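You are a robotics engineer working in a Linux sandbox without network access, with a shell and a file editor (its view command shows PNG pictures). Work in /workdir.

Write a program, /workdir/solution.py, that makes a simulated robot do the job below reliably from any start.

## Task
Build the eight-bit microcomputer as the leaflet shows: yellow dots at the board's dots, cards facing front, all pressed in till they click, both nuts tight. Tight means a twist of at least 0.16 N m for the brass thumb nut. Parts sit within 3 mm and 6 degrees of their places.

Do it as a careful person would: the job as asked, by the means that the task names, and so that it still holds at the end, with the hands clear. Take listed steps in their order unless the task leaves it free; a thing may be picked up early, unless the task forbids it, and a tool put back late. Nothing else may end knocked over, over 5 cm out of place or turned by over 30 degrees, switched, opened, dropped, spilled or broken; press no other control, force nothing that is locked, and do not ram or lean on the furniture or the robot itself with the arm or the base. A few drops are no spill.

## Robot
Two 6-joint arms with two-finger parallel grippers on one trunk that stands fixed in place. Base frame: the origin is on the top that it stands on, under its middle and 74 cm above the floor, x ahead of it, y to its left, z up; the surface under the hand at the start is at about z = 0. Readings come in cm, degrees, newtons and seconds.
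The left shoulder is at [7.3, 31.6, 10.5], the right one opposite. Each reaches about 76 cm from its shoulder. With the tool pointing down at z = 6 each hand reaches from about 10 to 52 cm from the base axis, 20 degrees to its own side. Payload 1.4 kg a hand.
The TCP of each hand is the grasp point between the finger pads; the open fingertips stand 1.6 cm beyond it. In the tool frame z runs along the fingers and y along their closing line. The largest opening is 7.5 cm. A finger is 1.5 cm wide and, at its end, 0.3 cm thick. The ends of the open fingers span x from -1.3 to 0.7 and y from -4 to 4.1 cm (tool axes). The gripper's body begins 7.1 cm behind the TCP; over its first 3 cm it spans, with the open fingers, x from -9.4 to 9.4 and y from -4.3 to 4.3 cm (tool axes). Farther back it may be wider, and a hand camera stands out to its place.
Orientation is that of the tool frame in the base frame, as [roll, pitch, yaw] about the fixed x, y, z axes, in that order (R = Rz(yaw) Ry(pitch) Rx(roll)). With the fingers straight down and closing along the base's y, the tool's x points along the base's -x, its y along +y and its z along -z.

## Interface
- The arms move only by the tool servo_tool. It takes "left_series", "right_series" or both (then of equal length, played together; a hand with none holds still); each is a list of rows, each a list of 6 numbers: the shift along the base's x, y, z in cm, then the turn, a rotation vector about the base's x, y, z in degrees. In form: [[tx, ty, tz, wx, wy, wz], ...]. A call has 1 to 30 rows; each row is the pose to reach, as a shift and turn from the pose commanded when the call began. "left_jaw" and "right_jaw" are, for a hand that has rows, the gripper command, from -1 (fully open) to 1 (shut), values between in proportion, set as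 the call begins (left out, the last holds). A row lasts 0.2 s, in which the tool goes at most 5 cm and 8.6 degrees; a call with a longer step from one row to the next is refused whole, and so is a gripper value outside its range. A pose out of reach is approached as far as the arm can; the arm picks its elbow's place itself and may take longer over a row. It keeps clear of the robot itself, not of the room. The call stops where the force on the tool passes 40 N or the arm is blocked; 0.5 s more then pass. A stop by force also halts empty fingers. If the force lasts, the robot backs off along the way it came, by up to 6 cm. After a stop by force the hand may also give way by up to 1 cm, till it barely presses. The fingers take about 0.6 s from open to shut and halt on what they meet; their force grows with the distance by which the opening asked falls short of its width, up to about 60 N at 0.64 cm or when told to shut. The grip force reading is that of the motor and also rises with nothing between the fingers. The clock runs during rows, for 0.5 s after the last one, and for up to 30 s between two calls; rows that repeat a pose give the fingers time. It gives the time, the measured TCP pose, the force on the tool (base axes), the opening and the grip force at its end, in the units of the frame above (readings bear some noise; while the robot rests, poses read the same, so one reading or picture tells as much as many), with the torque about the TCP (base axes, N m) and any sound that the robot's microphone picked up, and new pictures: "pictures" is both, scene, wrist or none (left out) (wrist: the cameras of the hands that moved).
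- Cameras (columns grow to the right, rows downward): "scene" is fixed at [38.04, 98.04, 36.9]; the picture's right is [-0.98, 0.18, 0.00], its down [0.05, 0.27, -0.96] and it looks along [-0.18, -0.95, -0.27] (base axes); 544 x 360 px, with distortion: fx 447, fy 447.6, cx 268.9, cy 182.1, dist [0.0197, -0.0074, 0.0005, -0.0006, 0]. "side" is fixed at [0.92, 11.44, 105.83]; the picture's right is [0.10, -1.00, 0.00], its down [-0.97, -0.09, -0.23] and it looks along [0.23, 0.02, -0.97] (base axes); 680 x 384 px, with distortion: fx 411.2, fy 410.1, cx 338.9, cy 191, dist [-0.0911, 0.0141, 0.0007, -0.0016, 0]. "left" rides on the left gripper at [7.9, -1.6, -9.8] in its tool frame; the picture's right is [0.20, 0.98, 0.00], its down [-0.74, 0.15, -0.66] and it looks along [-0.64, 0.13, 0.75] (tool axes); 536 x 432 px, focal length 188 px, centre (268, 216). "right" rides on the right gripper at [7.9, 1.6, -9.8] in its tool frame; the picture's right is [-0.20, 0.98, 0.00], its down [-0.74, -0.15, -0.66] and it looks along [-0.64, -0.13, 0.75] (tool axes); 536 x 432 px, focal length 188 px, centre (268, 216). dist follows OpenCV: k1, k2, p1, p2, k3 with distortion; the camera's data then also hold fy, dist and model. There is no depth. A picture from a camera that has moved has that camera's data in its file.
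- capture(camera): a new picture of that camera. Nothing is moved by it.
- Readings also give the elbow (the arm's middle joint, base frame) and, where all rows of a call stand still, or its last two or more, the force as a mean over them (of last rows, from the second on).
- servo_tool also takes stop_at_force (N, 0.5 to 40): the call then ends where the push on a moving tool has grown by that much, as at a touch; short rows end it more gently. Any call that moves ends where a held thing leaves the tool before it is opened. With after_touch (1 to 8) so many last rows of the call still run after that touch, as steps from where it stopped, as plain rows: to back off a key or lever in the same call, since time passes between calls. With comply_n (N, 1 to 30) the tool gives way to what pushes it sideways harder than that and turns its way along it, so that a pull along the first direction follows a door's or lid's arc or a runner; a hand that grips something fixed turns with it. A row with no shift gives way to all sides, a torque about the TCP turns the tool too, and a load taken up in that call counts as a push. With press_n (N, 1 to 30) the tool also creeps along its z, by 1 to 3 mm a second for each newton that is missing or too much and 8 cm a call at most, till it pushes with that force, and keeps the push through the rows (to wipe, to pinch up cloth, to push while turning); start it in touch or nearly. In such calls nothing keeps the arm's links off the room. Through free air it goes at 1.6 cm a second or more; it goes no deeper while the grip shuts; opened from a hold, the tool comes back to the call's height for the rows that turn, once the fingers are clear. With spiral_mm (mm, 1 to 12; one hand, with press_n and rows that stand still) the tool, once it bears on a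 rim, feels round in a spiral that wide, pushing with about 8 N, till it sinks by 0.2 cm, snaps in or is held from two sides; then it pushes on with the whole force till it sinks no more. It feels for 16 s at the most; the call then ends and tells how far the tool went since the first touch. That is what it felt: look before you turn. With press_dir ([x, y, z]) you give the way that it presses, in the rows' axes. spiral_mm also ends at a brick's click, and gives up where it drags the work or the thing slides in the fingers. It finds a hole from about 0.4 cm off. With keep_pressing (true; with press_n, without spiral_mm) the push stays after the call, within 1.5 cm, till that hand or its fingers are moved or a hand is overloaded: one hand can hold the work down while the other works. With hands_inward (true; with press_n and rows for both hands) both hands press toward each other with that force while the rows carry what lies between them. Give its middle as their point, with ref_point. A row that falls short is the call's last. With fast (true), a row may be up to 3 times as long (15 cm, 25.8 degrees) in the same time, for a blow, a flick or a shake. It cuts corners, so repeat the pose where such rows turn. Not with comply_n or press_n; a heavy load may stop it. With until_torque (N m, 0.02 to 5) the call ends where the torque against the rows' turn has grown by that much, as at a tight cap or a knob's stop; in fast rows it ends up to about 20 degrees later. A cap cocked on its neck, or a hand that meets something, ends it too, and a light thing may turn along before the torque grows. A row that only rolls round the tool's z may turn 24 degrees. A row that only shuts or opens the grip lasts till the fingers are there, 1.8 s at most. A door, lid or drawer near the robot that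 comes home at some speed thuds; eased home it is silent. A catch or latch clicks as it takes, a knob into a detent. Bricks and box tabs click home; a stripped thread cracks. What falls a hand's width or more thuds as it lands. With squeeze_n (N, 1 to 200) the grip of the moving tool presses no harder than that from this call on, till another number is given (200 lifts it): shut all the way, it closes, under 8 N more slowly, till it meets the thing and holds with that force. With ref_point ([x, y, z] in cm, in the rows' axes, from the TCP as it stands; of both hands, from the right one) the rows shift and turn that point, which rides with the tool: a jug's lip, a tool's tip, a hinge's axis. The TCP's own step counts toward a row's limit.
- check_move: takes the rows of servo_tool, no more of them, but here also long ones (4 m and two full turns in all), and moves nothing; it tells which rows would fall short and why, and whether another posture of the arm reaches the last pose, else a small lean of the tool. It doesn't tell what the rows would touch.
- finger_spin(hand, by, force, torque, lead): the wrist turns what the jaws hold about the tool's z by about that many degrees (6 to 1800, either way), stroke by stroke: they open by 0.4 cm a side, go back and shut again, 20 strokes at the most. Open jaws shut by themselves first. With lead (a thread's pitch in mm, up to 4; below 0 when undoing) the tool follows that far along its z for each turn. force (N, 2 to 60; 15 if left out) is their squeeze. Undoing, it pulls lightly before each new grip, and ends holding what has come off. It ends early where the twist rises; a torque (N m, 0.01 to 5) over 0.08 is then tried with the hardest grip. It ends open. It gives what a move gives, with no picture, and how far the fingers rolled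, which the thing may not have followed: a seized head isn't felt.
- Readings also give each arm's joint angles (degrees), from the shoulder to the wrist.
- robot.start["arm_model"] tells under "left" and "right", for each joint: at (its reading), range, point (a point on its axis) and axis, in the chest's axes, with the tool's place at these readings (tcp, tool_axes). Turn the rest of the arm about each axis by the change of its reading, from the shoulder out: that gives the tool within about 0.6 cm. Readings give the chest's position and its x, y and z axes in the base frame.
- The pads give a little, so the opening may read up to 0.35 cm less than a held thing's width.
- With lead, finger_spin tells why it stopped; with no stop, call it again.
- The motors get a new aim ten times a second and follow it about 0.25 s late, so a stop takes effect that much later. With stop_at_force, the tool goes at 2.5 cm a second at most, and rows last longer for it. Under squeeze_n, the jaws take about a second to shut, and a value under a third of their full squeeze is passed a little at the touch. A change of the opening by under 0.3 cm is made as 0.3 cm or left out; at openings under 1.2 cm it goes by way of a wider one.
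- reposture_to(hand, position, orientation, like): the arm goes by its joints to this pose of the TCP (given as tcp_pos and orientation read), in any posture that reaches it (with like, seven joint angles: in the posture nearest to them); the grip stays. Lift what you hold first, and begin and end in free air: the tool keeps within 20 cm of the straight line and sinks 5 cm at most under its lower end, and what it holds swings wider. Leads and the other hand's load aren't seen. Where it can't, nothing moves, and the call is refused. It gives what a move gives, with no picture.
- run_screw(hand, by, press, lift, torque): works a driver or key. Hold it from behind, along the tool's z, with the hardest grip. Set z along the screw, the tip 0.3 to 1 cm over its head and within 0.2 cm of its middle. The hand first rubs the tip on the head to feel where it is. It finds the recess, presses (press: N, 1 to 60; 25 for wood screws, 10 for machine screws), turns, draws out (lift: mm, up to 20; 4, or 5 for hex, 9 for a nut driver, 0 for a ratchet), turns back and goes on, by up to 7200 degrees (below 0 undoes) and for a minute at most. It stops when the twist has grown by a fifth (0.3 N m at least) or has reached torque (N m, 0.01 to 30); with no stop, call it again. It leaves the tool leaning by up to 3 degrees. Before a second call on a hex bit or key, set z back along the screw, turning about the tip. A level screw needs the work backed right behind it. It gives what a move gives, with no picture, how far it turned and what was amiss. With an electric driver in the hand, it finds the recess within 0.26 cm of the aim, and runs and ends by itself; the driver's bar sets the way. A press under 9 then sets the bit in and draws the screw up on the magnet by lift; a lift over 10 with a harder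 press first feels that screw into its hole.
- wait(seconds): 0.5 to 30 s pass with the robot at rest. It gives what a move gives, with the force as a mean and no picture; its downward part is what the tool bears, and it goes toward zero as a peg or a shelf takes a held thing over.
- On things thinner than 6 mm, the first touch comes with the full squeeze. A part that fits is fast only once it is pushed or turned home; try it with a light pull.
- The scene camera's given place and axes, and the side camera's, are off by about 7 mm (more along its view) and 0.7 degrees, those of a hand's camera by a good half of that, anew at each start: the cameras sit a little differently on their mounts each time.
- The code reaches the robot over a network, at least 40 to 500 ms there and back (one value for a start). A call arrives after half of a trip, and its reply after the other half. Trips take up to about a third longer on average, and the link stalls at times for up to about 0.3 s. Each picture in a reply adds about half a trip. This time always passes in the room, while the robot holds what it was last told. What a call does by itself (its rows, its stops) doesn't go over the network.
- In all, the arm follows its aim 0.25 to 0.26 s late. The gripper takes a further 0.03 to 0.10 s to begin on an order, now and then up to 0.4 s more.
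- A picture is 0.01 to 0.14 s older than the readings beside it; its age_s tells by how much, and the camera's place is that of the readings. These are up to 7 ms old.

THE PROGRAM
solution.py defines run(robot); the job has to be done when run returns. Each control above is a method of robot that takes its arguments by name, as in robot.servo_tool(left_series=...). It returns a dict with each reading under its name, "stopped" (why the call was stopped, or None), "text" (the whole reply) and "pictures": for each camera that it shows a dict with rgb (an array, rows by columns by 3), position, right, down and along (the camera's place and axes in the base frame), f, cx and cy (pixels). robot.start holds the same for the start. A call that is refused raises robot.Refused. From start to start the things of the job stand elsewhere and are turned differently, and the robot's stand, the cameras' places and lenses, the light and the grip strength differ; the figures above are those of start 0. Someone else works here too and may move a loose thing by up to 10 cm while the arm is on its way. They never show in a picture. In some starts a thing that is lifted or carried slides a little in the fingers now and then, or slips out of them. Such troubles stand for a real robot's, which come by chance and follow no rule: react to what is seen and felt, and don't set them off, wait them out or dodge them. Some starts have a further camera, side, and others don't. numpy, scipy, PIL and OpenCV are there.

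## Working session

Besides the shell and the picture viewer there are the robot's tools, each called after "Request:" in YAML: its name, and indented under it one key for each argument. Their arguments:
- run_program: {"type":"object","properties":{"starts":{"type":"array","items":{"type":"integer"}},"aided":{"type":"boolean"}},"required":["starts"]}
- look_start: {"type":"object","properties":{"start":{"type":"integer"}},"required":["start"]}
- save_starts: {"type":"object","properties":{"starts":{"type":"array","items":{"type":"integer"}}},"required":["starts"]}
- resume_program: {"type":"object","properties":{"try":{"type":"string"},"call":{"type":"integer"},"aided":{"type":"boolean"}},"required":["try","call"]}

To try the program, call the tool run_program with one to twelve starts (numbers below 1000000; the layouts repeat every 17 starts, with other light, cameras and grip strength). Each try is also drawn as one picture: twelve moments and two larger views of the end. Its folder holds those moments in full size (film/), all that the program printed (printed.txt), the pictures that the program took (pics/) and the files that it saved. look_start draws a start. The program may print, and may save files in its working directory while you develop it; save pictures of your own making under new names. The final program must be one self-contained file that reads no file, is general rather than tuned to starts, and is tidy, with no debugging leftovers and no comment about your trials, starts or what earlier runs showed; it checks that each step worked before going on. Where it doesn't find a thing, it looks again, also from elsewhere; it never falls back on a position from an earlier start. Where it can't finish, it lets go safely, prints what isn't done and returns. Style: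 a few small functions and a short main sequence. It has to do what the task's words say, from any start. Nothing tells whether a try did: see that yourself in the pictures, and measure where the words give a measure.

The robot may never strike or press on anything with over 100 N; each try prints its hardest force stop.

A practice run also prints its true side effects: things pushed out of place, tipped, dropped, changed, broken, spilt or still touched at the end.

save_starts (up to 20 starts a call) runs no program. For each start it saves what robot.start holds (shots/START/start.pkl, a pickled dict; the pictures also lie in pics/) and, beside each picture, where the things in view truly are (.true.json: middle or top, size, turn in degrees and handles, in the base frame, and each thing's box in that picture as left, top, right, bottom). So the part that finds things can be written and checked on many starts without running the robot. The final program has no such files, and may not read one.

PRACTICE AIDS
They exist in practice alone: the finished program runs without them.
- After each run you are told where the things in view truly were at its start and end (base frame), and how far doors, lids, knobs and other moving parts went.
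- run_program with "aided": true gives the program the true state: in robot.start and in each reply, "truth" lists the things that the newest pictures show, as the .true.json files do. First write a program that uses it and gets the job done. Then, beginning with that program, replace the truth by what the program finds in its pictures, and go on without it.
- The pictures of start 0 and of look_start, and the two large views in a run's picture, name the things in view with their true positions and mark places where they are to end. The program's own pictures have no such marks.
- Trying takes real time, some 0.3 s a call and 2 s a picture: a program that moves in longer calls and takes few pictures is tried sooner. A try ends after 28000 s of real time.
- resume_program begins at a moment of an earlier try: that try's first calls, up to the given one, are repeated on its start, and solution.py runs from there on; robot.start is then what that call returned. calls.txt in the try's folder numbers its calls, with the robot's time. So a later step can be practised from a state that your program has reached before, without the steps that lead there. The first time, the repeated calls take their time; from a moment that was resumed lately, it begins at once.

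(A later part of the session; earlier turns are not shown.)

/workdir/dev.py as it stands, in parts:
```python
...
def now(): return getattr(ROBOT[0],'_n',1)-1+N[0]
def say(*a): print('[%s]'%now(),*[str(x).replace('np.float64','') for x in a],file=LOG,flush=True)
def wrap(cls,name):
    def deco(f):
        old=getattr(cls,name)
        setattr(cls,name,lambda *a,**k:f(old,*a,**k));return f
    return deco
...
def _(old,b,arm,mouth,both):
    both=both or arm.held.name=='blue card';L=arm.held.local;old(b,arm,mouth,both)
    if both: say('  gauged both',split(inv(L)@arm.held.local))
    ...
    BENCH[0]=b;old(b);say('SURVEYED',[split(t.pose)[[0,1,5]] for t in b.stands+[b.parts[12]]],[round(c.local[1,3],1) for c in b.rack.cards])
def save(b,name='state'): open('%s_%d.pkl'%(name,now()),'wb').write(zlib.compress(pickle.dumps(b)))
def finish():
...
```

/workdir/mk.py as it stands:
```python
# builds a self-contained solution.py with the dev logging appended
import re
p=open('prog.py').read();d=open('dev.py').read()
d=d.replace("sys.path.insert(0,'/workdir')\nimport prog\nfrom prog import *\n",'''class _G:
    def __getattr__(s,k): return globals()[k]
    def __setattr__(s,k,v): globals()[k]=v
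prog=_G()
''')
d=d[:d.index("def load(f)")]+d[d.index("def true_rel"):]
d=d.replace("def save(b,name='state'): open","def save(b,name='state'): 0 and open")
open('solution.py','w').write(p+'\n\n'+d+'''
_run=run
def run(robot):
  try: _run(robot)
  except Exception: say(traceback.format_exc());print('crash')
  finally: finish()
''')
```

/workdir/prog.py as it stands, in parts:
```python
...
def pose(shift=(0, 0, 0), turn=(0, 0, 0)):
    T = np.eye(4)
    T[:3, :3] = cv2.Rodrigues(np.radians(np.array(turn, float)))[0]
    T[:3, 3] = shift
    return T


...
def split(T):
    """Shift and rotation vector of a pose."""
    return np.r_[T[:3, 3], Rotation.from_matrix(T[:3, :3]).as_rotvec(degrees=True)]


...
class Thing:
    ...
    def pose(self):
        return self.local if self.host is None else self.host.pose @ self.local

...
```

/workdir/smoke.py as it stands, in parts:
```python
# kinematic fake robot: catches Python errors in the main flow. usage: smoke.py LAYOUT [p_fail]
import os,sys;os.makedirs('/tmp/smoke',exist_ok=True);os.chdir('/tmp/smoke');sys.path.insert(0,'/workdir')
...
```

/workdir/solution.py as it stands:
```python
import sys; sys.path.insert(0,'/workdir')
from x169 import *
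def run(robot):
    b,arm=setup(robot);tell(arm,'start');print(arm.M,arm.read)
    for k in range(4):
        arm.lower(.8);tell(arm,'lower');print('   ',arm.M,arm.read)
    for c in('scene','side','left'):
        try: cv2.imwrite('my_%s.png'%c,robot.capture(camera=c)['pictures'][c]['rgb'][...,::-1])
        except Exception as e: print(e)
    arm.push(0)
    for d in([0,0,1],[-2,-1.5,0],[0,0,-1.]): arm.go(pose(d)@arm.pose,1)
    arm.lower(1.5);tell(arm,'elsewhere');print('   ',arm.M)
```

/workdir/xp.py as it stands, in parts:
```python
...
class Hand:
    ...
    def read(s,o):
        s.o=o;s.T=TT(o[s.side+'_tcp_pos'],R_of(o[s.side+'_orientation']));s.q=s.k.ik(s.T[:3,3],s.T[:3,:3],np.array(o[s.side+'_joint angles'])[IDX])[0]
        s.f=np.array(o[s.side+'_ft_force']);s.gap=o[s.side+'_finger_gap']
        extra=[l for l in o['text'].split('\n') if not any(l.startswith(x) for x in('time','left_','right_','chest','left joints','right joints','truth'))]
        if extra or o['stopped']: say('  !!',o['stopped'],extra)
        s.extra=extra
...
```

```bash
cd /workdir; python - <<'E'
s=open('dev.py').read()
s=s.replace("both=both or arm.held.name=='blue card';L=arm.held.local","L=arm.held.local")
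s=s.replace("def save(b,name","""@wrap(prog,'draw_card')
def _(old,b,arm,card,slot):
    n=now();old(b,arm,card,slot);f=LAST['best']
    say('  drawn',now()-n,'slot %.1f'%slot[1,3],'w %.2f q %.2f'%f[:2],split(inv(b.rack.pose@slot)@f.pose@slot),'dist %.2f'%norm((f.pose@slot-card.pose)[:3,3]))
def save(b,name""")
open('dev.py','w').write(s)
s=open('smoke.py').read()
open('smoke.py','w').write(s)
E
(OMP_NUM_THREADS=1 python smoke.py 4; grep drawn /tmp/smoke/log.txt;  OMP_NUM_THREADS=1 python smoke.py 9 0.002; OMP_NUM_THREADS=1 python smoke.py 0 0 real) 2>&1 | tail -40; python mk.py; cp prog.py prog_038.py
```

```text
      1 the blue card may stand askew
      1 the window chip did not click
      1 the yellow card may stand askew
calls 1428 []
[513]   drawn 3 slot -0.0 w 0.05 q 0.05 [ 0.29  0.01  2.59 -1.66 -1.74 -1.47] dist 0.32
[559]   drawn 3 slot -8.4 w 0.05 q 0.06 [ 0.02  0.01  2.57 -1.69 -2.78  0.29] dist 0.12
[672]   drawn 3 slot 8.4 w 0.03 q 0.03 [-0.2  -0.04 -0.09 -0.29  0.61  0.09] dist 2.60
[763]   drawn 3 slot 4.2 w 0.03 q 0.03 [ 0.24  0.02  2.6   0.91 -0.8  -0.23] dist 0.28
[811]   drawn 3 slot -4.2 w 0.05 q 0.08 [ 0.17  0.07 -0.11 -2.14 -1.4   0.59] dist 2.62
      1 something is in the left arm's way
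      1 the blue card may stand askew
      1 the right arm was held thing left the tool
calls 1360 []
survey the board is not to be seen
calls 1305 []
```

Request:
run_program:
  starts: [173,174,175,176,177,178,179,180,182,183,184,186]
  aided: true

```text
start 173: the program ran to its end; ended at 2843 s after 1348 calls; force stops 0; side effects: none; picture: runs/038_start173/film.png
truly, at the start (base frame, cm): green main board middle [35.2, 3.7, 4.9], turned -10.0 degrees; hold-down bar middle [28.9, 24.8, 0.5], turned -94.0 degrees; white processor chip middle [40.5, -17.7, 0.8], turned -95.0 degrees; black memory chip middle [30.3, -23.6, 0.8], turned -95.0 degrees; black memory chip middle [35.7, -16.8, 0.8], turned -95.0 degrees; grey window chip middle [26.2, -16.0, 0.8], turned -95.0 degrees; purple timer chip middle [35.1, -24.0, 0.8], turned -95.0 degrees; silver clock module middle [39.8, -25.0, 0.9], turned -95.0 degrees; blue relay middle [25.5, -23.2, 1.3], turned -95.0 degrees; red circuit card middle [27.0, 36.4, 3.9], turned -82.0 degrees; yellow circuit card middle [18.7, 35.2, 3.9], turned -82.0 degrees; blue circuit card middle [35.3, 37.5, 3.9], turned -82.0 degrees; white circuit card middle [31.2, 36.9, 3.9], turned -82.0 degrees; black circuit card middle [22.8, 35.8, 3.9], turned -82.0 degrees; brass thumb nut middle [44.7, -24.7, 1.1], turned -95.0 degrees; brass thumb nut middle [45.3, -17.5, 1.1], turned -95.0 degrees
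truly, at the end (base frame, cm): green main board middle [35.2, 3.8, 4.9], turned -10.0 degrees; hold-down bar middle [29.1, 4.8, 8.5], turned 170.0 degrees; white processor chip middle [42.0, 8.9, 1.9], turned -10.0 degrees; black memory chip middle [38.6, 5.4, 1.9], turned -10.0 degrees; black memory chip middle [44.3, 4.4, 1.9], turned -10.0 degrees; grey window chip middle [37.9, 1.5, 1.9], turned -10.0 degrees; purple timer chip middle [43.6, 0.5, 1.9], turned -10.0 degrees; silver clock module middle [37.1, -2.6, 1.9], turned -10.0 degrees; blue relay middle [42.8, -3.6, 2.4], turned -9.0 degrees; red circuit card middle [30.1, 10.0, 4.9], turned -10.0 degrees; yellow circuit card middle [29.6, 7.4, 4.9], turned -10.0 degrees; blue circuit card middle [29.1, 4.9, 4.9], turned -10.0 degrees; white circuit card middle [28.7, 2.3, 4.9], turned -10.0 degrees; black circuit card middle [28.2, -0.2, 4.9], turned -10.0 degrees; brass thumb nut middle [27.7, -3.2, 9.7], turned -170.0 degrees; brass thumb nut middle [30.6, 13.0, 9.7], turned -11.0 degrees

start 174: the program ran to its end; ended at 2683 s after 1325 calls; force stops 0; side effects: none; picture: runs/038_start174/film.png
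truly, at the start (base frame, cm): green main board middle [29.9, 17.7, 4.9], turned -83.0 degrees; hold-down bar middle [46.4, 16.1, 0.5], turned -11.0 degrees; white processor chip middle [36.3, -8.7, 0.8], turned -88.0 degrees; black memory chip middle [26.9, -15.8, 0.8], turned -88.0 degrees; black memory chip middle [31.5, -8.5, 0.8], turned -88.0 degrees; grey window chip middle [21.9, -8.8, 0.8], turned -88.0 degrees; purple timer chip middle [31.7, -15.7, 0.8], turned -88.0 degrees; silver clock module middle [36.5, -16.1, 0.9], turned -88.0 degrees; blue relay middle [22.1, -16.0, 1.3], turned -88.0 degrees; red circuit card middle [41.2, 44.2, 3.9], turned -82.0 degrees; yellow circuit card middle [32.9, 42.9, 3.9], turned -82.0 degrees; blue circuit card middle [49.5, 45.4, 3.9], turned -82.0 degrees; white circuit card middle [45.4, 44.8, 3.9], turned -82.0 degrees; black circuit card middle [37.1, 43.5, 3.9], turned -82.0 degrees; brass thumb nut middle [41.3, -15.1, 1.1], turned -88.0 degrees; brass thumb nut middle [41.0, -7.9, 1.1], turned -88.0 degrees
truly, at the end (base frame, cm): green main board middle [29.9, 17.8, 4.9], turned -83.0 degrees; hold-down bar middle [29.1, 23.9, 8.5], turned 97.0 degrees; white processor chip middle [36.8, 12.8, 1.9], turned -83.0 degrees; black memory chip middle [32.5, 15.1, 1.9], turned -83.0 degrees; black memory chip middle [33.2, 9.3, 1.9], turned -83.0 degrees; grey window chip middle [28.5, 14.6, 1.9], turned -83.0 degrees; purple timer chip middle [29.3, 8.8, 1.9], turned -83.0 degrees; silver clock module middle [24.4, 14.0, 1.9], turned -83.0 degrees; blue relay middle [25.1, 8.3, 2.4], turned -83.0 degrees; red circuit card middle [34.3, 24.6, 4.9], turned -83.0 degrees; yellow circuit card middle [31.7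, 24.2, 4.9], turned -83.0 degrees; blue circuit card middle [29.1, 23.9, 4.9], turned -83.0 degrees; white circuit card middle [26.6, 23.6, 4.9], turned -83.0 degrees; black circuit card middle [24.0, 23.3, 4.9], turned -83.0 degrees; brass thumb nut middle [21.0, 22.9, 9.7], turned 9.0 degrees; brass thumb nut middle [37.3, 25.0, 9.7], turned -84.0 degrees

start 175: the program ran to its end; ended at 2859 s after 1471 calls; force stops 0; side effects: none; picture: runs/038_start175/film.png
truly, at the start (base frame, cm): green main board middle [23.0, 14.2, 4.9], turned -88.0 degrees; hold-down bar middle [29.8, 30.4, 0.5], turned -88.0 degrees; white processor chip middle [34.0, -7.5, 0.8], turned -90.0 degrees; black memory chip middle [24.5, -14.4, 0.8], turned -90.0 degrees; black memory chip middle [29.2, -7.2, 0.8], turned -90.0 degrees; grey window chip middle [19.6, -7.2, 0.8], turned -90.0 degrees; purple timer chip middle [29.3, -14.4, 0.8], turned -90.0 degrees; silver clock module middle [34.1, -14.9, 0.9], turned -90.0 degrees; blue relay middle [19.7, -14.4, 1.3], turned -90.0 degrees; red circuit card middle [28.0, 43.1, 3.9], turned -108.0 degrees; yellow circuit card middle [20.0, 45.8, 3.9], turned -108.0 degrees; blue circuit card middle [36.0, 40.5, 3.9], turned -108.0 degrees; white circuit card middle [32.0, 41.8, 3.9], turned -108.0 degrees; black circuit card middle [24.0, 44.4, 3.9], turned -108.0 degrees; brass thumb nut middle [38.9, -14.1, 1.1], turned -90.0 degrees; brass thumb nut middle [38.8, -6.9, 1.1], turned -90.0 degrees
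truly, at the end (base frame, cm): green main board middle [23.1, 14.2, 4.9], turned -88.0 degrees; hold-down bar middle [22.9, 20.4, 8.5], turned -88.0 degrees; white processor chip middle [29.5, 8.7, 1.9], turned -87.0 degrees; black memory chip middle [25.4, 11.3, 1.9], turned -88.0 degrees; black memory chip middle [25.6, 5.5, 1.9], turned -88.0 degrees; grey window chip middle [21.4, 11.2, 1.9], turned -88.0 degrees; purple timer chip middle [21.6, 5.4, 1.9], turned -88.0 degrees; silver clock module middle [17.2, 11.0, 1.9], turned -88.0 degrees; blue relay middle [17.4, 5.2, 2.4], turned -88.0 degrees; red circuit card middle [28.0, 20.6, 4.9], turned -88.0 degrees; yellow circuit card middle [25.4, 20.5, 4.9], turned -88.0 degrees; blue circuit card middle [22.8, 20.4, 4.9], turned -88.0 degrees; white circuit card middle [20.2, 20.4, 4.9], turned -88.0 degrees; black circuit card middle [17.7, 20.2, 4.9], turned -88.0 degrees; brass thumb nut middle [14.7, 20.1, 9.7], turned -111.0 degrees; brass thumb nut middle [31.1, 20.7, 9.7], turned -73.0 degrees

start 176: the program ran to its end; ended at 2989 s after 1430 calls; force stops 0; side effects: none; picture: runs/038_start176/film.png
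truly, at the start (base frame, cm): green main board middle [25.3, 15.7, 4.9], turned 180.0 degrees; hold-down bar middle [28.9, 53.0, 0.5], turned -81.0 degrees; white processor chip middle [32.7, -6.7, 0.8], turned -77.0 degrees; black memory chip middle [24.9, -15.5, 0.8], turned -77.0 degrees; black memory chip middle [27.9, -7.4, 0.8], turned -77.0 degrees; grey window chip middle [18.6, -9.5, 0.8], turned -77.0 degrees; purple timer chip middle [29.5, -14.4, 0.8], turned -77.0 degrees; silver clock module middle [34.3, -13.9, 0.9], turned -77.0 degrees; blue relay middle [20.2, -16.5, 1.3], turned -77.0 degrees; red circuit card middle [35.3, 39.0, 3.9], turned -110.0 degrees; yellow circuit card middle [27.4, 41.9, 3.9], turned -110.0 degrees; blue circuit card middle [43.2, 36.1, 3.9], turned -110.0 degrees; white circuit card middle [39.3, 37.5, 3.9], turned -110.0 degrees; black circuit card middle [31.4, 40.4, 3.9], turned -110.0 degrees; brass thumb nut middle [38.9, -12.1, 1.1], turned -77.0 degrees; brass thumb nut middle [37.3, -5.1, 1.1], turned -77.0 degrees
truly, at the end (base frame, cm): green main board middle [25.4, 15.7, 4.9], turned 180.0 degrees; hold-down bar middle [31.6, 15.7, 8.5], turned 180.0 degrees; white processor chip middle [19.6, 9.6, 1.9], turned -180.0 degrees; black memory chip middle [22.4, 13.6, 1.9], turned -180.0 degrees; black memory chip middle [16.6, 13.6, 1.9], turned 180.0 degrees; grey window chip middle [22.4, 17.6, 1.9], turned 180.0 degrees; purple timer chip middle [16.6, 17.6, 1.9], turned 179.0 degrees; silver clock module middle [22.4, 21.8, 1.9], turned -180.0 degrees; blue relay middle [16.6, 21.8, 2.4], turned 180.0 degrees; red circuit card middle [31.6, 10.6, 4.9], turned 180.0 degrees; yellow circuit card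 middle [31.6, 13.2, 4.9], turned 180.0 degrees; blue circuit card middle [31.6, 15.8, 4.9], turned 180.0 degrees; white circuit card middle [31.6, 18.4, 4.9], turned 180.0 degrees; black circuit card middle [31.6, 21.0, 4.9], turned 180.0 degrees; brass thumb nut middle [31.6, 7.5, 9.7], turned -148.0 degrees; brass thumb nut middle [31.6, 23.9, 9.7], turned -13.0 degrees

start 177: the program ran to its end; ended at 2775 s after 1337 calls; force stops 0; side effects: none; picture: runs/038_start177/film.png
truly, at the start (base frame, cm): green main board middle [31.0, 21.5, 4.9], turned 14.0 degrees; hold-down bar middle [38.1, 38.9, 0.5], turned -76.0 degrees; white processor chip middle [29.0, -0.2, 0.8], turned -89.0 degrees; black memory chip middle [19.6, -7.3, 0.8], turned -89.0 degrees; black memory chip middle [24.2, 0.0, 0.8], turned -89.0 degrees; grey window chip middle [14.6, -0.2, 0.8], turned -89.0 degrees; purple timer chip middle [24.4, -7.1, 0.8], turned -89.0 degrees; silver clock module middle [29.2, -7.6, 0.9], turned -89.0 degrees; blue relay middle [14.8, -7.4, 1.3], turned -89.0 degrees; red circuit card middle [19.8, 54.3, 3.9], turned -78.0 degrees; yellow circuit card middle [11.6, 52.6, 3.9], turned -78.0 degrees; blue circuit card middle [28.1, 56.0, 3.9], turned -78.0 degrees; white circuit card middle [24.0, 55.2, 3.9], turned -78.0 degrees; black circuit card middle [15.7, 53.4, 3.9], turned -78.0 degrees; brass thumb nut middle [33.9, -6.7, 1.1], turned -89.0 degrees; brass thumb nut middle [33.8, 0.5, 1.1], turned -89.0 degrees
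truly, at the end (base frame, cm): green main board middle [31.1, 21.6, 4.9], turned 15.0 degrees; hold-down bar middle [25.0, 19.9, 8.5], turned -166.0 degrees; white processor chip middle [35.1, 29.0, 1.9], turned 15.0 degrees; black memory chip middle [33.4, 24.4, 1.9], turned 15.0 degrees; black memory chip middle [39.1, 25.9, 1.9], turned 15.0 degrees; grey window chip middle [34.4, 20.6, 1.9], turned 14.0 degrees; purple timer chip middle [40.1, 22.0, 1.9], turned 14.0 degrees; silver clock module middle [35.5, 16.5, 1.9], turned 14.0 degrees; blue relay middle [41.1, 17.9, 2.4], turned 14.0 degrees; red circuit card middle [23.7, 25.0, 4.9], turned 14.0 degrees; yellow circuit card middle [24.4, 22.5, 4.9], turned 14.0 degrees; blue circuit card middle [25.1, 20.0, 4.9], turned 14.0 degrees; white circuit card middle [25.8, 17.5, 4.9], turned 14.0 degrees; black circuit card middle [26.4, 15.0, 4.9], turned 14.0 degrees; brass thumb nut middle [23.0, 27.9, 9.7], turned 4.0 degrees; brass thumb nut middle [27.1, 12.1, 9.7], turned -12.0 degrees

start 178: the program ran to its end; ended at 2768 s after 1406 calls; force stops 0; side effects: none; picture: runs/038_start178/film.png
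truly, at the start (base frame, cm): green main board middle [29.2, 12.5, 4.9], turned -90.0 degrees; hold-down bar middle [47.0, 33.0, 0.5], turned 0.0 degrees; white processor chip middle [37.8, -14.9, 0.8], turned -90.0 degrees; black memory chip middle [28.1, -21.7, 0.8], turned -90.0 degrees; black memory chip middle [33.0, -14.5, 0.8], turned -90.0 degrees; grey window chip middle [23.4, -14.4, 0.8], turned -90.0 degrees; purple timer chip middle [32.9, -21.7, 0.8], turned -90.0 degrees; silver clock module middle [37.7, -22.3, 0.9], turned -90.0 degrees; blue relay middle [23.3, -21.6, 1.3], turned -90.0 degrees; red circuit card middle [30.9, 38.3, 3.9], turned -61.0 degrees; yellow circuit card middle [23.6, 34.2, 3.9], turned -61.0 degrees; blue circuit card middle [38.3, 42.3, 3.9], turned -61.0 degrees; white circuit card middle [34.6, 40.3, 3.9], turned -61.0 degrees; black circuit card middle [27.2, 36.2, 3.9], turned -61.0 degrees; brass thumb nut middle [42.5, -21.5, 1.1], turned -90.0 degrees; brass thumb nut middle [42.6, -14.3, 1.1], turned -90.0 degrees
truly, at the end (base frame, cm): green main board middle [29.3, 12.5, 4.9], turned -90.0 degrees; hold-down bar middle [29.4, 18.8, 8.5], turned -90.0 degrees; white processor chip middle [35.5, 6.7, 1.9], turned -90.0 degrees; black memory chip middle [31.5, 9.5, 1.9], turned -90.0 degrees; black memory chip middle [31.5, 3.7, 1.9], turned -90.0 degrees; grey window chip middle [27.5, 9.5, 1.9], turned -90.0 degrees; purple timer chip middle [27.5, 3.7, 1.9], turned -90.0 degrees; silver clock module middle [23.3, 9.5, 1.9], turned -90.0 degrees; blue relay middle [23.3, 3.7, 2.4], turned -90.0 degrees; red circuit card middle [34.5, 18.7, 4.9], turned -90.0 degrees; yellow circuit card middle [31.9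, 18.7, 4.9], turned -90.0 degrees; blue circuit card middle [29.3, 18.7, 4.9], turned -90.0 degrees; white circuit card middle [26.7, 18.7, 4.9], turned -90.0 degrees; black circuit card middle [24.1, 18.7, 4.9], turned -90.0 degrees; brass thumb nut middle [21.1, 18.7, 9.7], turned -131.0 degrees; brass thumb nut middle [37.5, 18.7, 9.7], turned -74.0 degrees

start 179: the program ran to its end; ended at 2545 s after 1320 calls; force stops 0; side effects: none; picture: runs/038_start179/film.png
truly, at the start (base frame, cm): green main board middle [32.3, -4.1, 4.9], turned -89.0 degrees; hold-down bar middle [13.2, 6.5, 0.5], turned -19.0 degrees; white processor chip middle [37.5, -28.9, 0.8], turned -83.0 degrees; black memory chip middle [28.7, -36.8, 0.8], turned -83.0 degrees; black memory chip middle [32.6, -29.1, 0.8], turned -83.0 degrees; grey window chip middle [23.1, -30.2, 0.8], turned -83.0 degrees; purple timer chip middle [33.5, -36.2, 0.8], turned -83.0 degrees; silver clock module middle [38.3, -36.2, 0.9], turned -83.0 degrees; blue relay middle [24.0, -37.3, 1.3], turned -83.0 degrees; red circuit card middle [33.1, 23.9, 3.9], turned -74.0 degrees; yellow circuit card middle [25.0, 21.6, 3.9], turned -74.0 degrees; blue circuit card middle [41.2, 26.2, 3.9], turned -74.0 degrees; white circuit card middle [37.1, 25.1, 3.9], turned -74.0 degrees; black circuit card middle [29.0, 22.8, 3.9], turned -74.0 degrees; brass thumb nut middle [43.0, -34.9, 1.1], turned -83.0 degrees; brass thumb nut middle [42.2, -27.7, 1.1], turned -83.0 degrees
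truly, at the end (base frame, cm): green main board middle [32.4, -4.1, 4.9], turned -89.0 degrees; hold-down bar middle [32.2, 2.1, 8.5], turned 91.0 degrees; white processor chip middle [38.7, -9.8, 1.9], turned -89.0 degrees; black memory chip middle [34.6, -7.1, 1.9], turned -90.0 degrees; black memory chip middle [34.8, -12.9, 1.9], turned -89.0 degrees; grey window chip middle [30.6, -7.1, 1.9], turned -89.0 degrees; purple timer chip middle [30.8, -12.9, 1.9], turned -89.0 degrees; silver clock module middle [26.4, -7.2, 1.9], turned -89.0 degrees; blue relay middle [26.6, -13.0, 2.4], turned -89.0 degrees; red circuit card middle [37.4, 2.2, 4.9], turned -89.0 degrees; yellow circuit card middle [34.8, 2.1, 4.9], turned -89.0 degrees; blue circuit card middle [32.2, 2.1, 4.9], turned -89.0 degrees; white circuit card middle [29.6, 2.0, 4.9], turned -89.0 degrees; black circuit card middle [27.0, 2.0, 4.9], turned -89.0 degrees; brass thumb nut middle [24.1, 1.9, 9.7], turned -116.0 degrees; brass thumb nut middle [40.5, 2.3, 9.7], turned 22.0 degrees

start 180: the program ran to its end; ended at 2933 s after 1343 calls; force stops 0; side effects: none; picture: runs/038_start180/film.png
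truly, at the start (base frame, cm): green main board middle [34.4, 15.1, 4.9], turned -87.0 degrees; hold-down bar middle [33.2, 32.3, 0.5], turned -89.0 degrees; white processor chip middle [35.4, -9.3, 0.8], turned -86.0 degrees; black memory chip middle [26.3, -16.8, 0.8], turned -86.0 degrees; black memory chip middle [30.5, -9.3, 0.8], turned -86.0 degrees; grey window chip middle [21.0, -10.0, 0.8], turned -86.0 degrees; purple timer chip middle [31.1, -16.5, 0.8], turned -86.0 degrees; silver clock module middle [35.9, -16.7, 0.9], turned -86.0 degrees; blue relay middle [21.5, -17.2, 1.3], turned -86.0 degrees; red circuit card middle [19.9, 44.7, 3.9], turned -75.0 degrees; yellow circuit card middle [11.8, 42.5, 3.9], turned -75.0 degrees; blue circuit card middle [28.0, 46.9, 3.9], turned -75.0 degrees; white circuit card middle [23.9, 45.8, 3.9], turned -75.0 degrees; black circuit card middle [15.8, 43.6, 3.9], turned -75.0 degrees; brass thumb nut middle [40.6, -15.6, 1.1], turned -86.0 degrees; brass thumb nut middle [40.1, -8.4, 1.1], turned -86.0 degrees
truly, at the end (base frame, cm): green main board middle [34.4, 15.1, 4.9], turned -87.0 degrees; hold-down bar middle [34.1, 21.2, 8.5], turned -87.0 degrees; white processor chip middle [41.0, 9.7, 1.9], turned -87.0 degrees; black memory chip middle [36.8, 12.2, 1.9], turned -87.0 degrees; black memory chip middle [37.1, 6.4, 1.9], turned -87.0 degrees; grey window chip middle [32.8, 12.0, 1.9], turned -86.0 degrees; purple timer chip middle [33.1, 6.2, 1.9], turned -87.0 degrees; silver clock module middle [28.6, 11.8, 1.9], turned -87.0 degrees; blue relay middle [28.9, 6.0, 2.4], turned -86.0 degrees; red circuit card middle [39.3, 21.6, 4.9], turned -87.0 degrees; yellow circuit card middle [36.7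, 21.5, 4.9], turned -87.0 degrees; blue circuit card middle [34.1, 21.3, 4.9], turned -87.0 degrees; white circuit card middle [31.5, 21.1, 4.9], turned -87.0 degrees; black circuit card middle [28.9, 21.0, 4.9], turned -86.0 degrees; brass thumb nut middle [25.9, 20.8, 9.7], turned 6.0 degrees; brass thumb nut middle [42.3, 21.8, 9.7], turned -100.0 degrees

start 182: the program ran to its end; ended at 3157 s after 1558 calls; force stops 0; side effects: none; picture: runs/038_start182/film.png
truly, at the start (base frame, cm): green main board middle [37.3, -5.2, 4.9], turned -79.0 degrees; hold-down bar middle [15.6, 21.1, 0.5], turned -177.0 degrees; white processor chip middle [33.8, -30.8, 0.8], turned -93.0 degrees; black memory chip middle [23.9, -37.1, 0.8], turned -93.0 degrees; black memory chip middle [29.0, -30.2, 0.8], turned -93.0 degrees; grey window chip middle [19.4, -29.7, 0.8], turned -93.0 degrees; purple timer chip middle [28.7, -37.3, 0.8], turned -93.0 degrees; silver clock module middle [33.4, -38.2, 0.9], turned -93.0 degrees; blue relay middle [19.1, -36.9, 1.3], turned -93.0 degrees; red circuit card middle [41.9, 25.0, 3.9], turned -75.0 degrees; yellow circuit card middle [33.8, 22.8, 3.9], turned -75.0 degrees; blue circuit card middle [50.0, 27.1, 3.9], turned -75.0 degrees; white circuit card middle [45.9, 26.0, 3.9], turned -75.0 degrees; black circuit card middle [37.8, 23.9, 3.9], turned -75.0 degrees; brass thumb nut middle [38.3, -37.6, 1.1], turned -93.0 degrees; brass thumb nut middle [38.6, -30.4, 1.1], turned -93.0 degrees
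truly, at the end (base frame, cm): green main board middle [37.3, -5.2, 4.9], turned -78.0 degrees; hold-down bar middle [36.0, 0.9, 8.5], turned 102.0 degrees; white processor chip middle [44.6, -9.6, 1.9], turned -78.0 degrees; black memory chip middle [41.3, -13.3, 1.9], turned -78.0 degrees; black memory chip middle [40.1, -7.7, 1.9], turned -79.0 degrees; grey window chip middle [36.2, -8.5, 1.9], turned -79.0 degrees; purple timer chip middle [37.3, -14.1, 1.9], turned -79.0 degrees; silver clock module middle [32.1, -9.3, 1.9], turned -78.0 degrees; blue relay middle [33.2, -15.0, 2.4], turned -78.0 degrees; red circuit card middle [41.2, 2.0, 4.9], turned -78.0 degrees; yellow circuit card middle [38.6, 1.4, 4.9], turned -78.0 degrees; blue circuit card middle [36.1, 0.9, 4.9], turned -78.0 degrees; white circuit card middle [33.5, 0.4, 4.9], turned -78.0 degrees; black circuit card middle [31.0, -0.2, 4.9], turned -78.0 degrees; brass thumb nut middle [44.1, 2.6, 9.7], turned 148.0 degrees; brass thumb nut middle [28.1, -0.7, 9.7], turned -61.0 degrees

start 183: the program ran to its end; ended at 3496 s after 1497 calls; force stops 0; side effects: none; picture: runs/038_start183/film.png
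truly, at the start (base frame, cm): green main board middle [36.4, -6.9, 4.9], turned -88.0 degrees; hold-down bar middle [14.3, 10.1, 0.5], turned -73.0 degrees; white processor chip middle [36.4, -30.1, 0.8], turned -92.0 degrees; black memory chip middle [26.6, -36.5, 0.8], turned -92.0 degrees; black memory chip middle [31.7, -29.5, 0.8], turned -92.0 degrees; grey window chip middle [22.1, -29.2, 0.8], turned -92.0 degrees; purple timer chip middle [31.4, -36.7, 0.8], turned -92.0 degrees; silver clock module middle [36.1, -37.5, 0.9], turned -92.0 degrees; blue relay middle [21.8, -36.4, 1.3], turned -92.0 degrees; red circuit card middle [41.1, 26.3, 3.9], turned -73.0 degrees; yellow circuit card middle [33.1, 23.7, 3.9], turned -73.0 degrees; blue circuit card middle [49.1, 28.8, 3.9], turned -73.0 degrees; white circuit card middle [45.1, 27.5, 3.9], turned -73.0 degrees; black circuit card middle [37.1, 25.0, 3.9], turned -73.0 degrees; brass thumb nut middle [41.0, -36.9, 1.1], turned -92.0 degrees; brass thumb nut middle [41.3, -29.7, 1.1], turned -92.0 degrees
truly, at the end (base frame, cm): green main board middle [36.5, -6.9, 4.9], turned -88.0 degrees; hold-down bar middle [36.2, -0.7, 8.5], turned 92.0 degrees; white processor chip middle [42.8, -12.5, 1.9], turned -89.0 degrees; black memory chip middle [38.8, -9.8, 1.9], turned -88.0 degrees; black memory chip middle [38.9, -15.6, 1.9], turned -89.0 degrees; grey window chip middle [34.8, -10.0, 1.9], turned -88.0 degrees; purple timer chip middle [34.9, -15.8, 1.9], turned -88.0 degrees; silver clock module middle [30.6, -10.1, 1.9], turned -88.0 degrees; blue relay middle [30.7, -15.9, 2.4], turned -88.0 degrees; red circuit card middle [41.4, -0.5, 4.9], turned -88.0 degrees; yellow circuit card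 middle [38.8, -0.6, 4.9], turned -89.0 degrees; blue circuit card middle [36.2, -0.7, 4.9], turned -89.0 degrees; white circuit card middle [33.6, -0.8, 4.9], turned -89.0 degrees; black circuit card middle [31.0, -0.9, 4.9], turned -89.0 degrees; brass thumb nut middle [28.1, -1.0, 9.7], turned -55.0 degrees; brass thumb nut middle [44.4, -0.4, 9.7], turned -178.0 degrees

start 184: the program ran to its end; ended at 4390 s after 1959 calls; force stops 0; side effects: none; picture: runs/038_start184/film.png
truly, at the start (base frame, cm): green main board middle [34.0, 1.2, 4.9], turned 101.0 degrees; hold-down bar middle [8.8, 12.2, 0.5], turned -19.0 degrees; white processor chip middle [36.2, -23.5, 0.8], turned -93.0 degrees; black memory chip middle [26.2, -29.7, 0.8], turned -93.0 degrees; black memory chip middle [31.4, -22.8, 0.8], turned -93.0 degrees; grey window chip middle [21.8, -22.3, 0.8], turned -93.0 degrees; purple timer chip middle [31.0, -30.0, 0.8], turned -93.0 degrees; silver clock module middle [35.8, -30.9, 0.9], turned -93.0 degrees; blue relay middle [21.4, -29.5, 1.3], turned -93.0 degrees; red circuit card middle [28.7, 27.8, 3.9], turned -117.0 degrees; yellow circuit card middle [21.2, 31.6, 3.9], turned -117.0 degrees; blue circuit card middle [36.2, 24.0, 3.9], turned -117.0 degrees; white circuit card middle [32.5, 25.9, 3.9], turned -117.0 degrees; black circuit card middle [25.0, 29.7, 3.9], turned -117.0 degrees; brass thumb nut middle [40.6, -30.3, 1.1], turned -93.0 degrees; brass thumb nut middle [41.0, -23.1, 1.1], turned -93.0 degrees
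truly, at the end (base frame, cm): green main board middle [34.0, 1.2, 4.9], turned 101.0 degrees; hold-down bar middle [35.3, -4.9, 8.5], turned -79.0 degrees; white processor chip middle [26.8, 5.7, 1.9], turned 101.0 degrees; black memory chip middle [30.2, 9.4, 1.9], turned 101.0 degrees; black memory chip middle [31.3, 3.7, 1.9], turned 101.0 degrees; grey window chip middle [35.2, 4.5, 1.9], turned 101.0 degrees; purple timer chip middle [34.1, 10.2, 1.9], turned 101.0 degrees; silver clock module middle [39.3, 5.3, 1.9], turned 100.0 degrees; blue relay middle [38.2, 11.0, 2.4], turned 101.0 degrees; red circuit card middle [30.1, -5.9, 4.9], turned 101.0 degrees; yellow circuit card middle [32.7, -5.4, 4.9], turned 101.0 degrees; blue circuit card middle [35.2, -4.9, 4.9], turned 101.0 degrees; white circuit card middle [37.8, -4.4, 4.9], turned 101.0 degrees; black circuit card middle [40.3, -3.9, 4.9], turned 101.0 degrees; brass thumb nut middle [27.2, -6.5, 9.7], turned 175.0 degrees; brass thumb nut middle [43.3, -3.3, 9.7], turned -156.0 degrees

start 186: the program ran to its end; ended at 3176 s after 1548 calls; force stops 0; side effects: none; picture: runs/038_start186/film.png
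truly, at the start (base frame, cm): green main board middle [23.1, -5.9, 4.9], turned -8.0 degrees; hold-down bar middle [32.0, 14.0, 0.5], turned 92.0 degrees; white processor chip middle [30.8, -25.7, 0.8], turned -83.0 degrees; black memory chip middle [22.1, -33.6, 0.8], turned -83.0 degrees; black memory chip middle [26.0, -25.8, 0.8], turned -83.0 degrees; grey window chip middle [16.5, -27.0, 0.8], turned -83.0 degrees; purple timer chip middle [26.8, -33.0, 0.8], turned -83.0 degrees; silver clock module middle [31.7, -33.0, 0.9], turned -83.0 degrees; blue relay middle [17.3, -34.1, 1.3], turned -83.0 degrees; red circuit card middle [35.0, 26.1, 3.9], turned -94.0 degrees; yellow circuit card middle [26.6, 26.7, 3.9], turned -94.0 degrees; blue circuit card middle [43.4, 25.5, 3.9], turned -94.0 degrees; white circuit card middle [39.2, 25.8, 3.9], turned -94.0 degrees; black circuit card middle [30.8, 26.4, 3.9], turned -94.0 degrees; brass thumb nut middle [36.4, -31.6, 1.1], turned -83.0 degrees; brass thumb nut middle [35.5, -24.5, 1.1], turned -83.0 degrees
truly, at the end (base frame, cm): green main board middle [23.1, -5.8, 4.9], turned -9.0 degrees; hold-down bar middle [16.9, -4.9, 8.5], turned -9.0 degrees; white processor chip middle [29.7, -0.6, 1.9], turned -9.0 degrees; black memory chip middle [32.1, -5.0, 1.9], turned -9.0 degrees; black memory chip middle [26.4, -4.1, 1.9], turned -9.0 degrees; grey window chip middle [25.8, -8.1, 1.9], turned -9.0 degrees; purple timer chip middle [31.5, -8.9, 1.9], turned -8.0 degrees; silver clock module middle [25.2, -12.2, 1.9], turned -9.0 degrees; blue relay middle [30.9, -13.1, 2.4], turned -9.0 degrees; red circuit card middle [17.7, 0.2, 4.9], turned -8.0 degrees; yellow circuit card middle [17.4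, -2.4, 4.9], turned -9.0 degrees; blue circuit card middle [17.0, -4.9, 4.9], turned -8.0 degrees; white circuit card middle [16.6, -7.5, 4.9], turned -9.0 degrees; black circuit card middle [16.1, -10.1, 4.9], turned -8.0 degrees; brass thumb nut middle [18.2, 3.2, 9.7], turned -32.0 degrees; brass thumb nut middle [15.7, -13.0, 9.7], turned -159.0 degrees
```

```bash
cd /workdir; grep -H SETBACK runs/038_*/log.txt | sed 's/runs\/038_//; s/\/log.txt//' | cut -c1-150; cat runs/038_*/printed.txt; grep -H drawn runs/038_*/log.txt | sed 's/runs\/038_start//; s/\/log.txt//' | awk '{print}' | sed 's/  */ /g' | cut -c1-110 | awk '{split($0,a," "); if ($3!=3 || $NF<2.1 || $NF>2.9 || $9<0.2) print}'; grep -h END runs/038_*/log.txt
```

```text
start179:[779] SETBACK the fingers don't meet the ground beside the back nut
start182:[257] SETBACK the window chip is not where it should be
start183:[841] SETBACK the bar is not where it should be
start184:[407] SETBACK the window chip is not where it should be
start186:[178] SETBACK the processor does not enter
start186:[832] SETBACK the blue card may stand askew
175:[789] drawn 3 slot -4.2 w 0.31 q 0.19 [ 0.11 -0.05 0.02 -0.24 2.88 0.35] dist 2.71
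177:[574] drawn 3 slot -8.4 w 0.27 q 0.41 [-0.03 0.17 -0.14 0.51 0.27 0.17] dist 3.01
177:[685] drawn 3 slot 4.2 w 0.35 q 0.52 [ 0.04 -0.09 -0.19 -0.19 0.03 -0.07] dist 3.02
[1348] END real 3390 cpu 160
[1325] END real 3081 cpu 144
[1471] END real 3281 cpu 146
[1430] END real 3316 cpu 149
[1337] END real 3209 cpu 152
[1406] END real 3196 cpu 148
[1320] END real 3045 cpu 141
[1343] END real 3325 cpu 145
[1558] END real 3599 cpu 150
[1497] END real 3876 cpu 179
[1959] END real 4509 cpu 197
[1548] END real 3681 cpu 176
```

View /workdir/runs/038_start184/film.png

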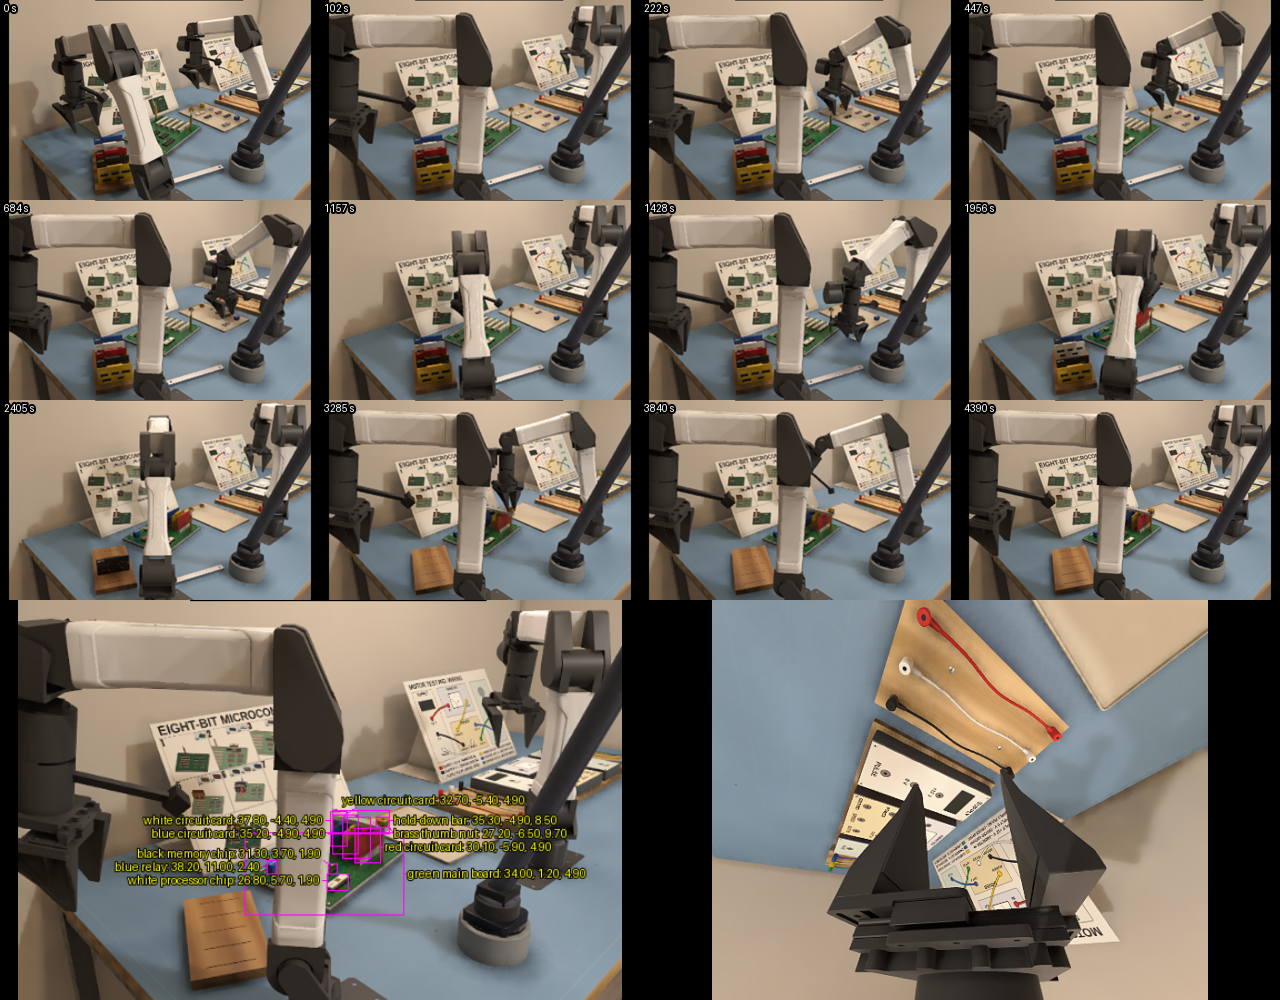

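```bash
cd /workdir; ls *.png *.jpg 2>/dev/null | head -30; ls runs | sed 's/_start.*//' | uniq -c | tr '\n' ' '; ls runs/038_start179/pics | head -30; ls runs/00[1-4]*/ | head -50
```

```text
      1 002       1 003       1 004       1 005       1 006       1 007       1 008       1 009       1 010       1 011       1 012       1 013       1 014       1 015       1 016       1 017       1 018       1 019       1 020       3 021       1 022      10 023       6 024       4 025       1 026       2 027       9 028      12 029      12 030       1 031      12 032      12 033      12 034      12 035       1 036       1 037      12 038 000_left.json
000_left.png
000_right.json
000_right.png
000_scene.json
000_scene.png
000_side.json
000_side.png
010_left.json
010_left.png
013_left.json
013_left.png
015_left.json
015_left.png
018_left.json
018_left.png
023_right.json
023_right.png
026_right.json
026_right.png
028_right.json
028_right.png
031_right.json
031_right.png
035_right.json
035_right.png
038_right.json
038_right.png
043_left.json
043_left.png
runs/002_start0/:
calls.txt
film
film.png
pics
printed.txt
solution.py

runs/003_start0/:
calls.txt
film
film.png
left_log.pkl
pics
printed.txt
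solution.py

runs/004_start0/:
calls.txt
film
film.png
left_log.pkl
pics
printed.txt
right_log.pkl
solution.py
```

```bash
cd /workdir; ls runs/002_start0/pics runs/003_start0/pics | head -40; python - <<'E'
import cv2,numpy as np,glob,json
# rectify the leaflet from the fixed cameras of many starts: just tile the scene pictures' leaflet areas
ims=[]
for s in range(17):
    f='shots/%d/pics/000_side.png'%s
    g=glob.glob(f) or glob.glob('shots/%d/pics/000_scene.png'%s)
    im=cv2.imread(g[0]);ims.append(cv2.resize(im,(400,240)))
ims+= [np.zeros_like(ims[0])]*3
cv2.imwrite('/tmp/m.png',np.vstack([np.hstack(ims[i:i+4]) for i in range(0,20,4)]))
E
```

```text
runs/002_start0/pics:
000_left.json
000_left.png
000_right.json
000_right.png
000_scene.json
000_scene.png
000_side.json
000_side.png
003_left.json
003_left.png
006_left.json
006_left.png
008_left.json
008_left.png
010_left.json
010_left.png
013_left.json
013_left.png
015_left.json
015_left.png
017_left.json
017_left.png
018_scene.json
018_scene.png

runs/003_start0/pics:
000_left.json
000_left.png
000_right.json
000_right.png
000_scene.json
000_scene.png
000_side.json
000_side.png
005_left.json
005_left.png
007_left.json
007_left.png
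009_left.json
```

View /tmp/m.png

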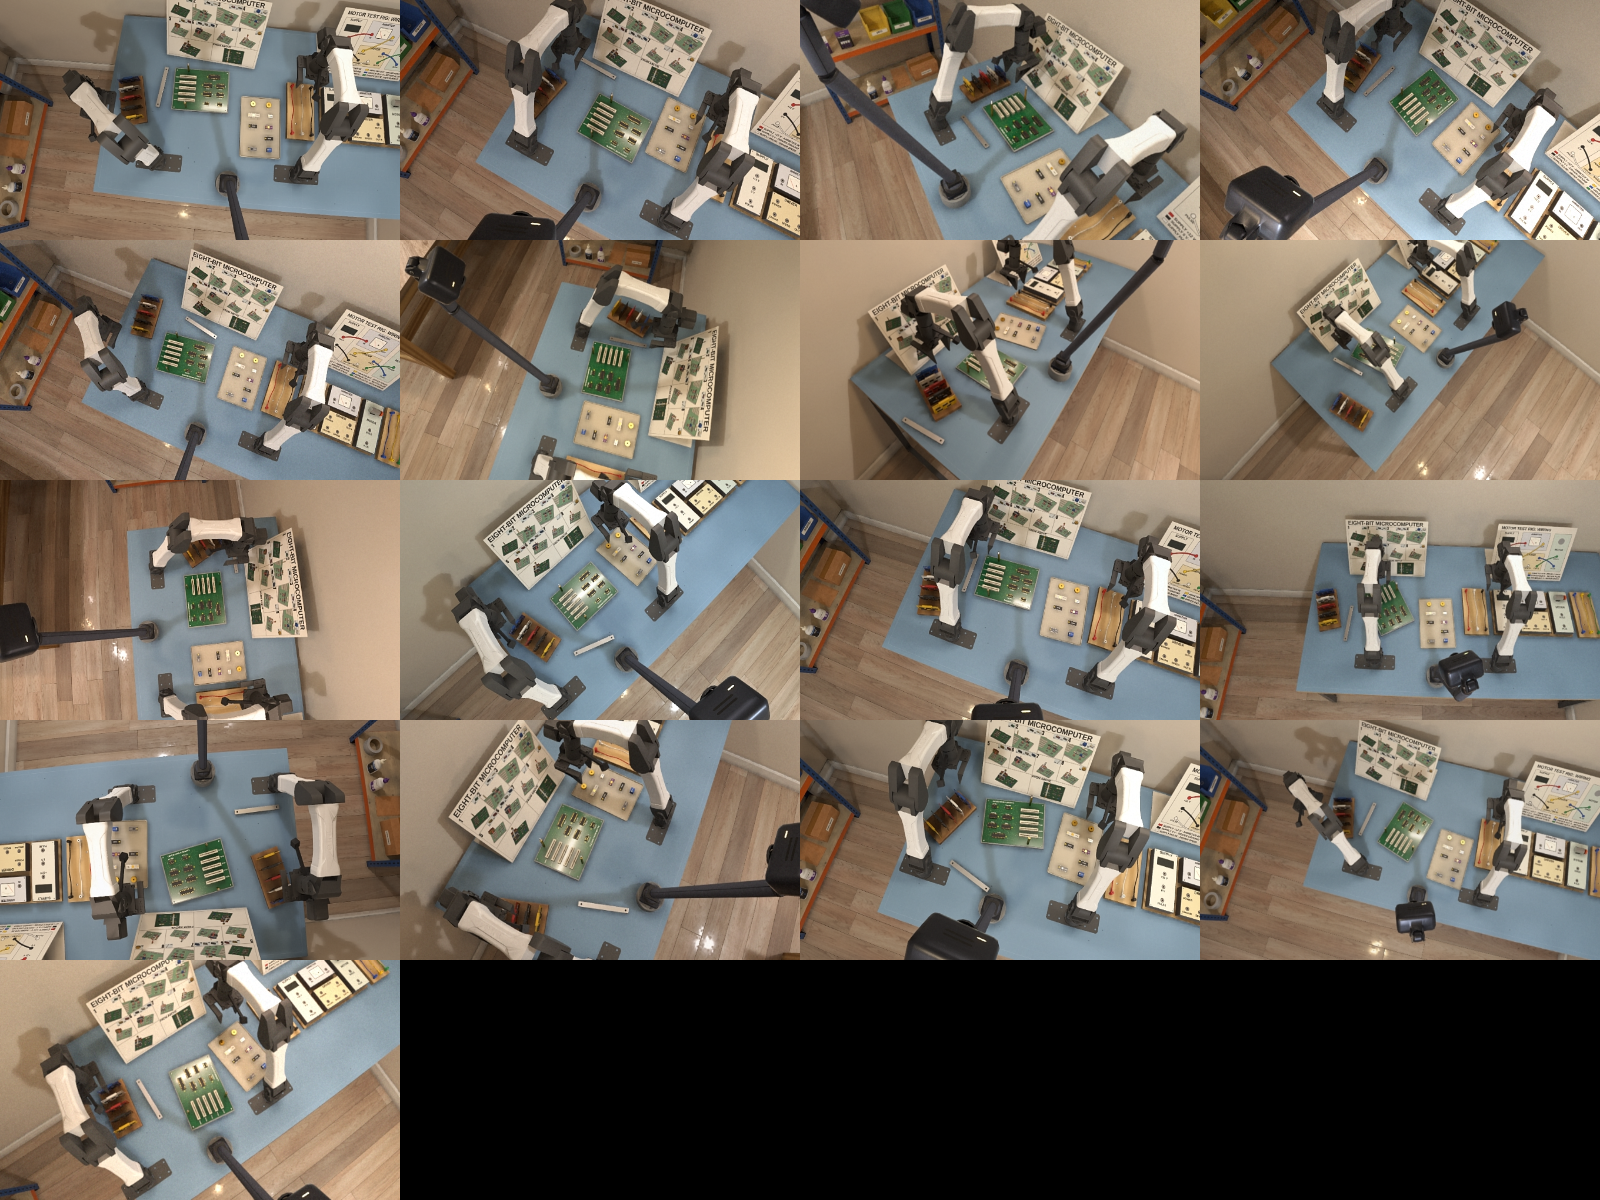

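```bash
cd /workdir; python - <<'E'
import cv2,numpy as np,glob
fs=sorted(glob.glob('runs/002_start0/pics/0[01]*_left.png'))[1:]
ims=[cv2.imread(f)[::-1,::-1] for f in fs][:6]
print(fs)
cv2.imwrite('/tmp/m.png',np.vstack([np.hstack(ims[:3]),np.hstack(ims[3:6])]))
E
```

```text
['runs/002_start0/pics/003_left.png', 'runs/002_start0/pics/006_left.png', 'runs/002_start0/pics/008_left.png', 'runs/002_start0/pics/010_left.png', 'runs/002_start0/pics/013_left.png', 'runs/002_start0/pics/015_left.png', 'runs/002_start0/pics/017_left.png']
```

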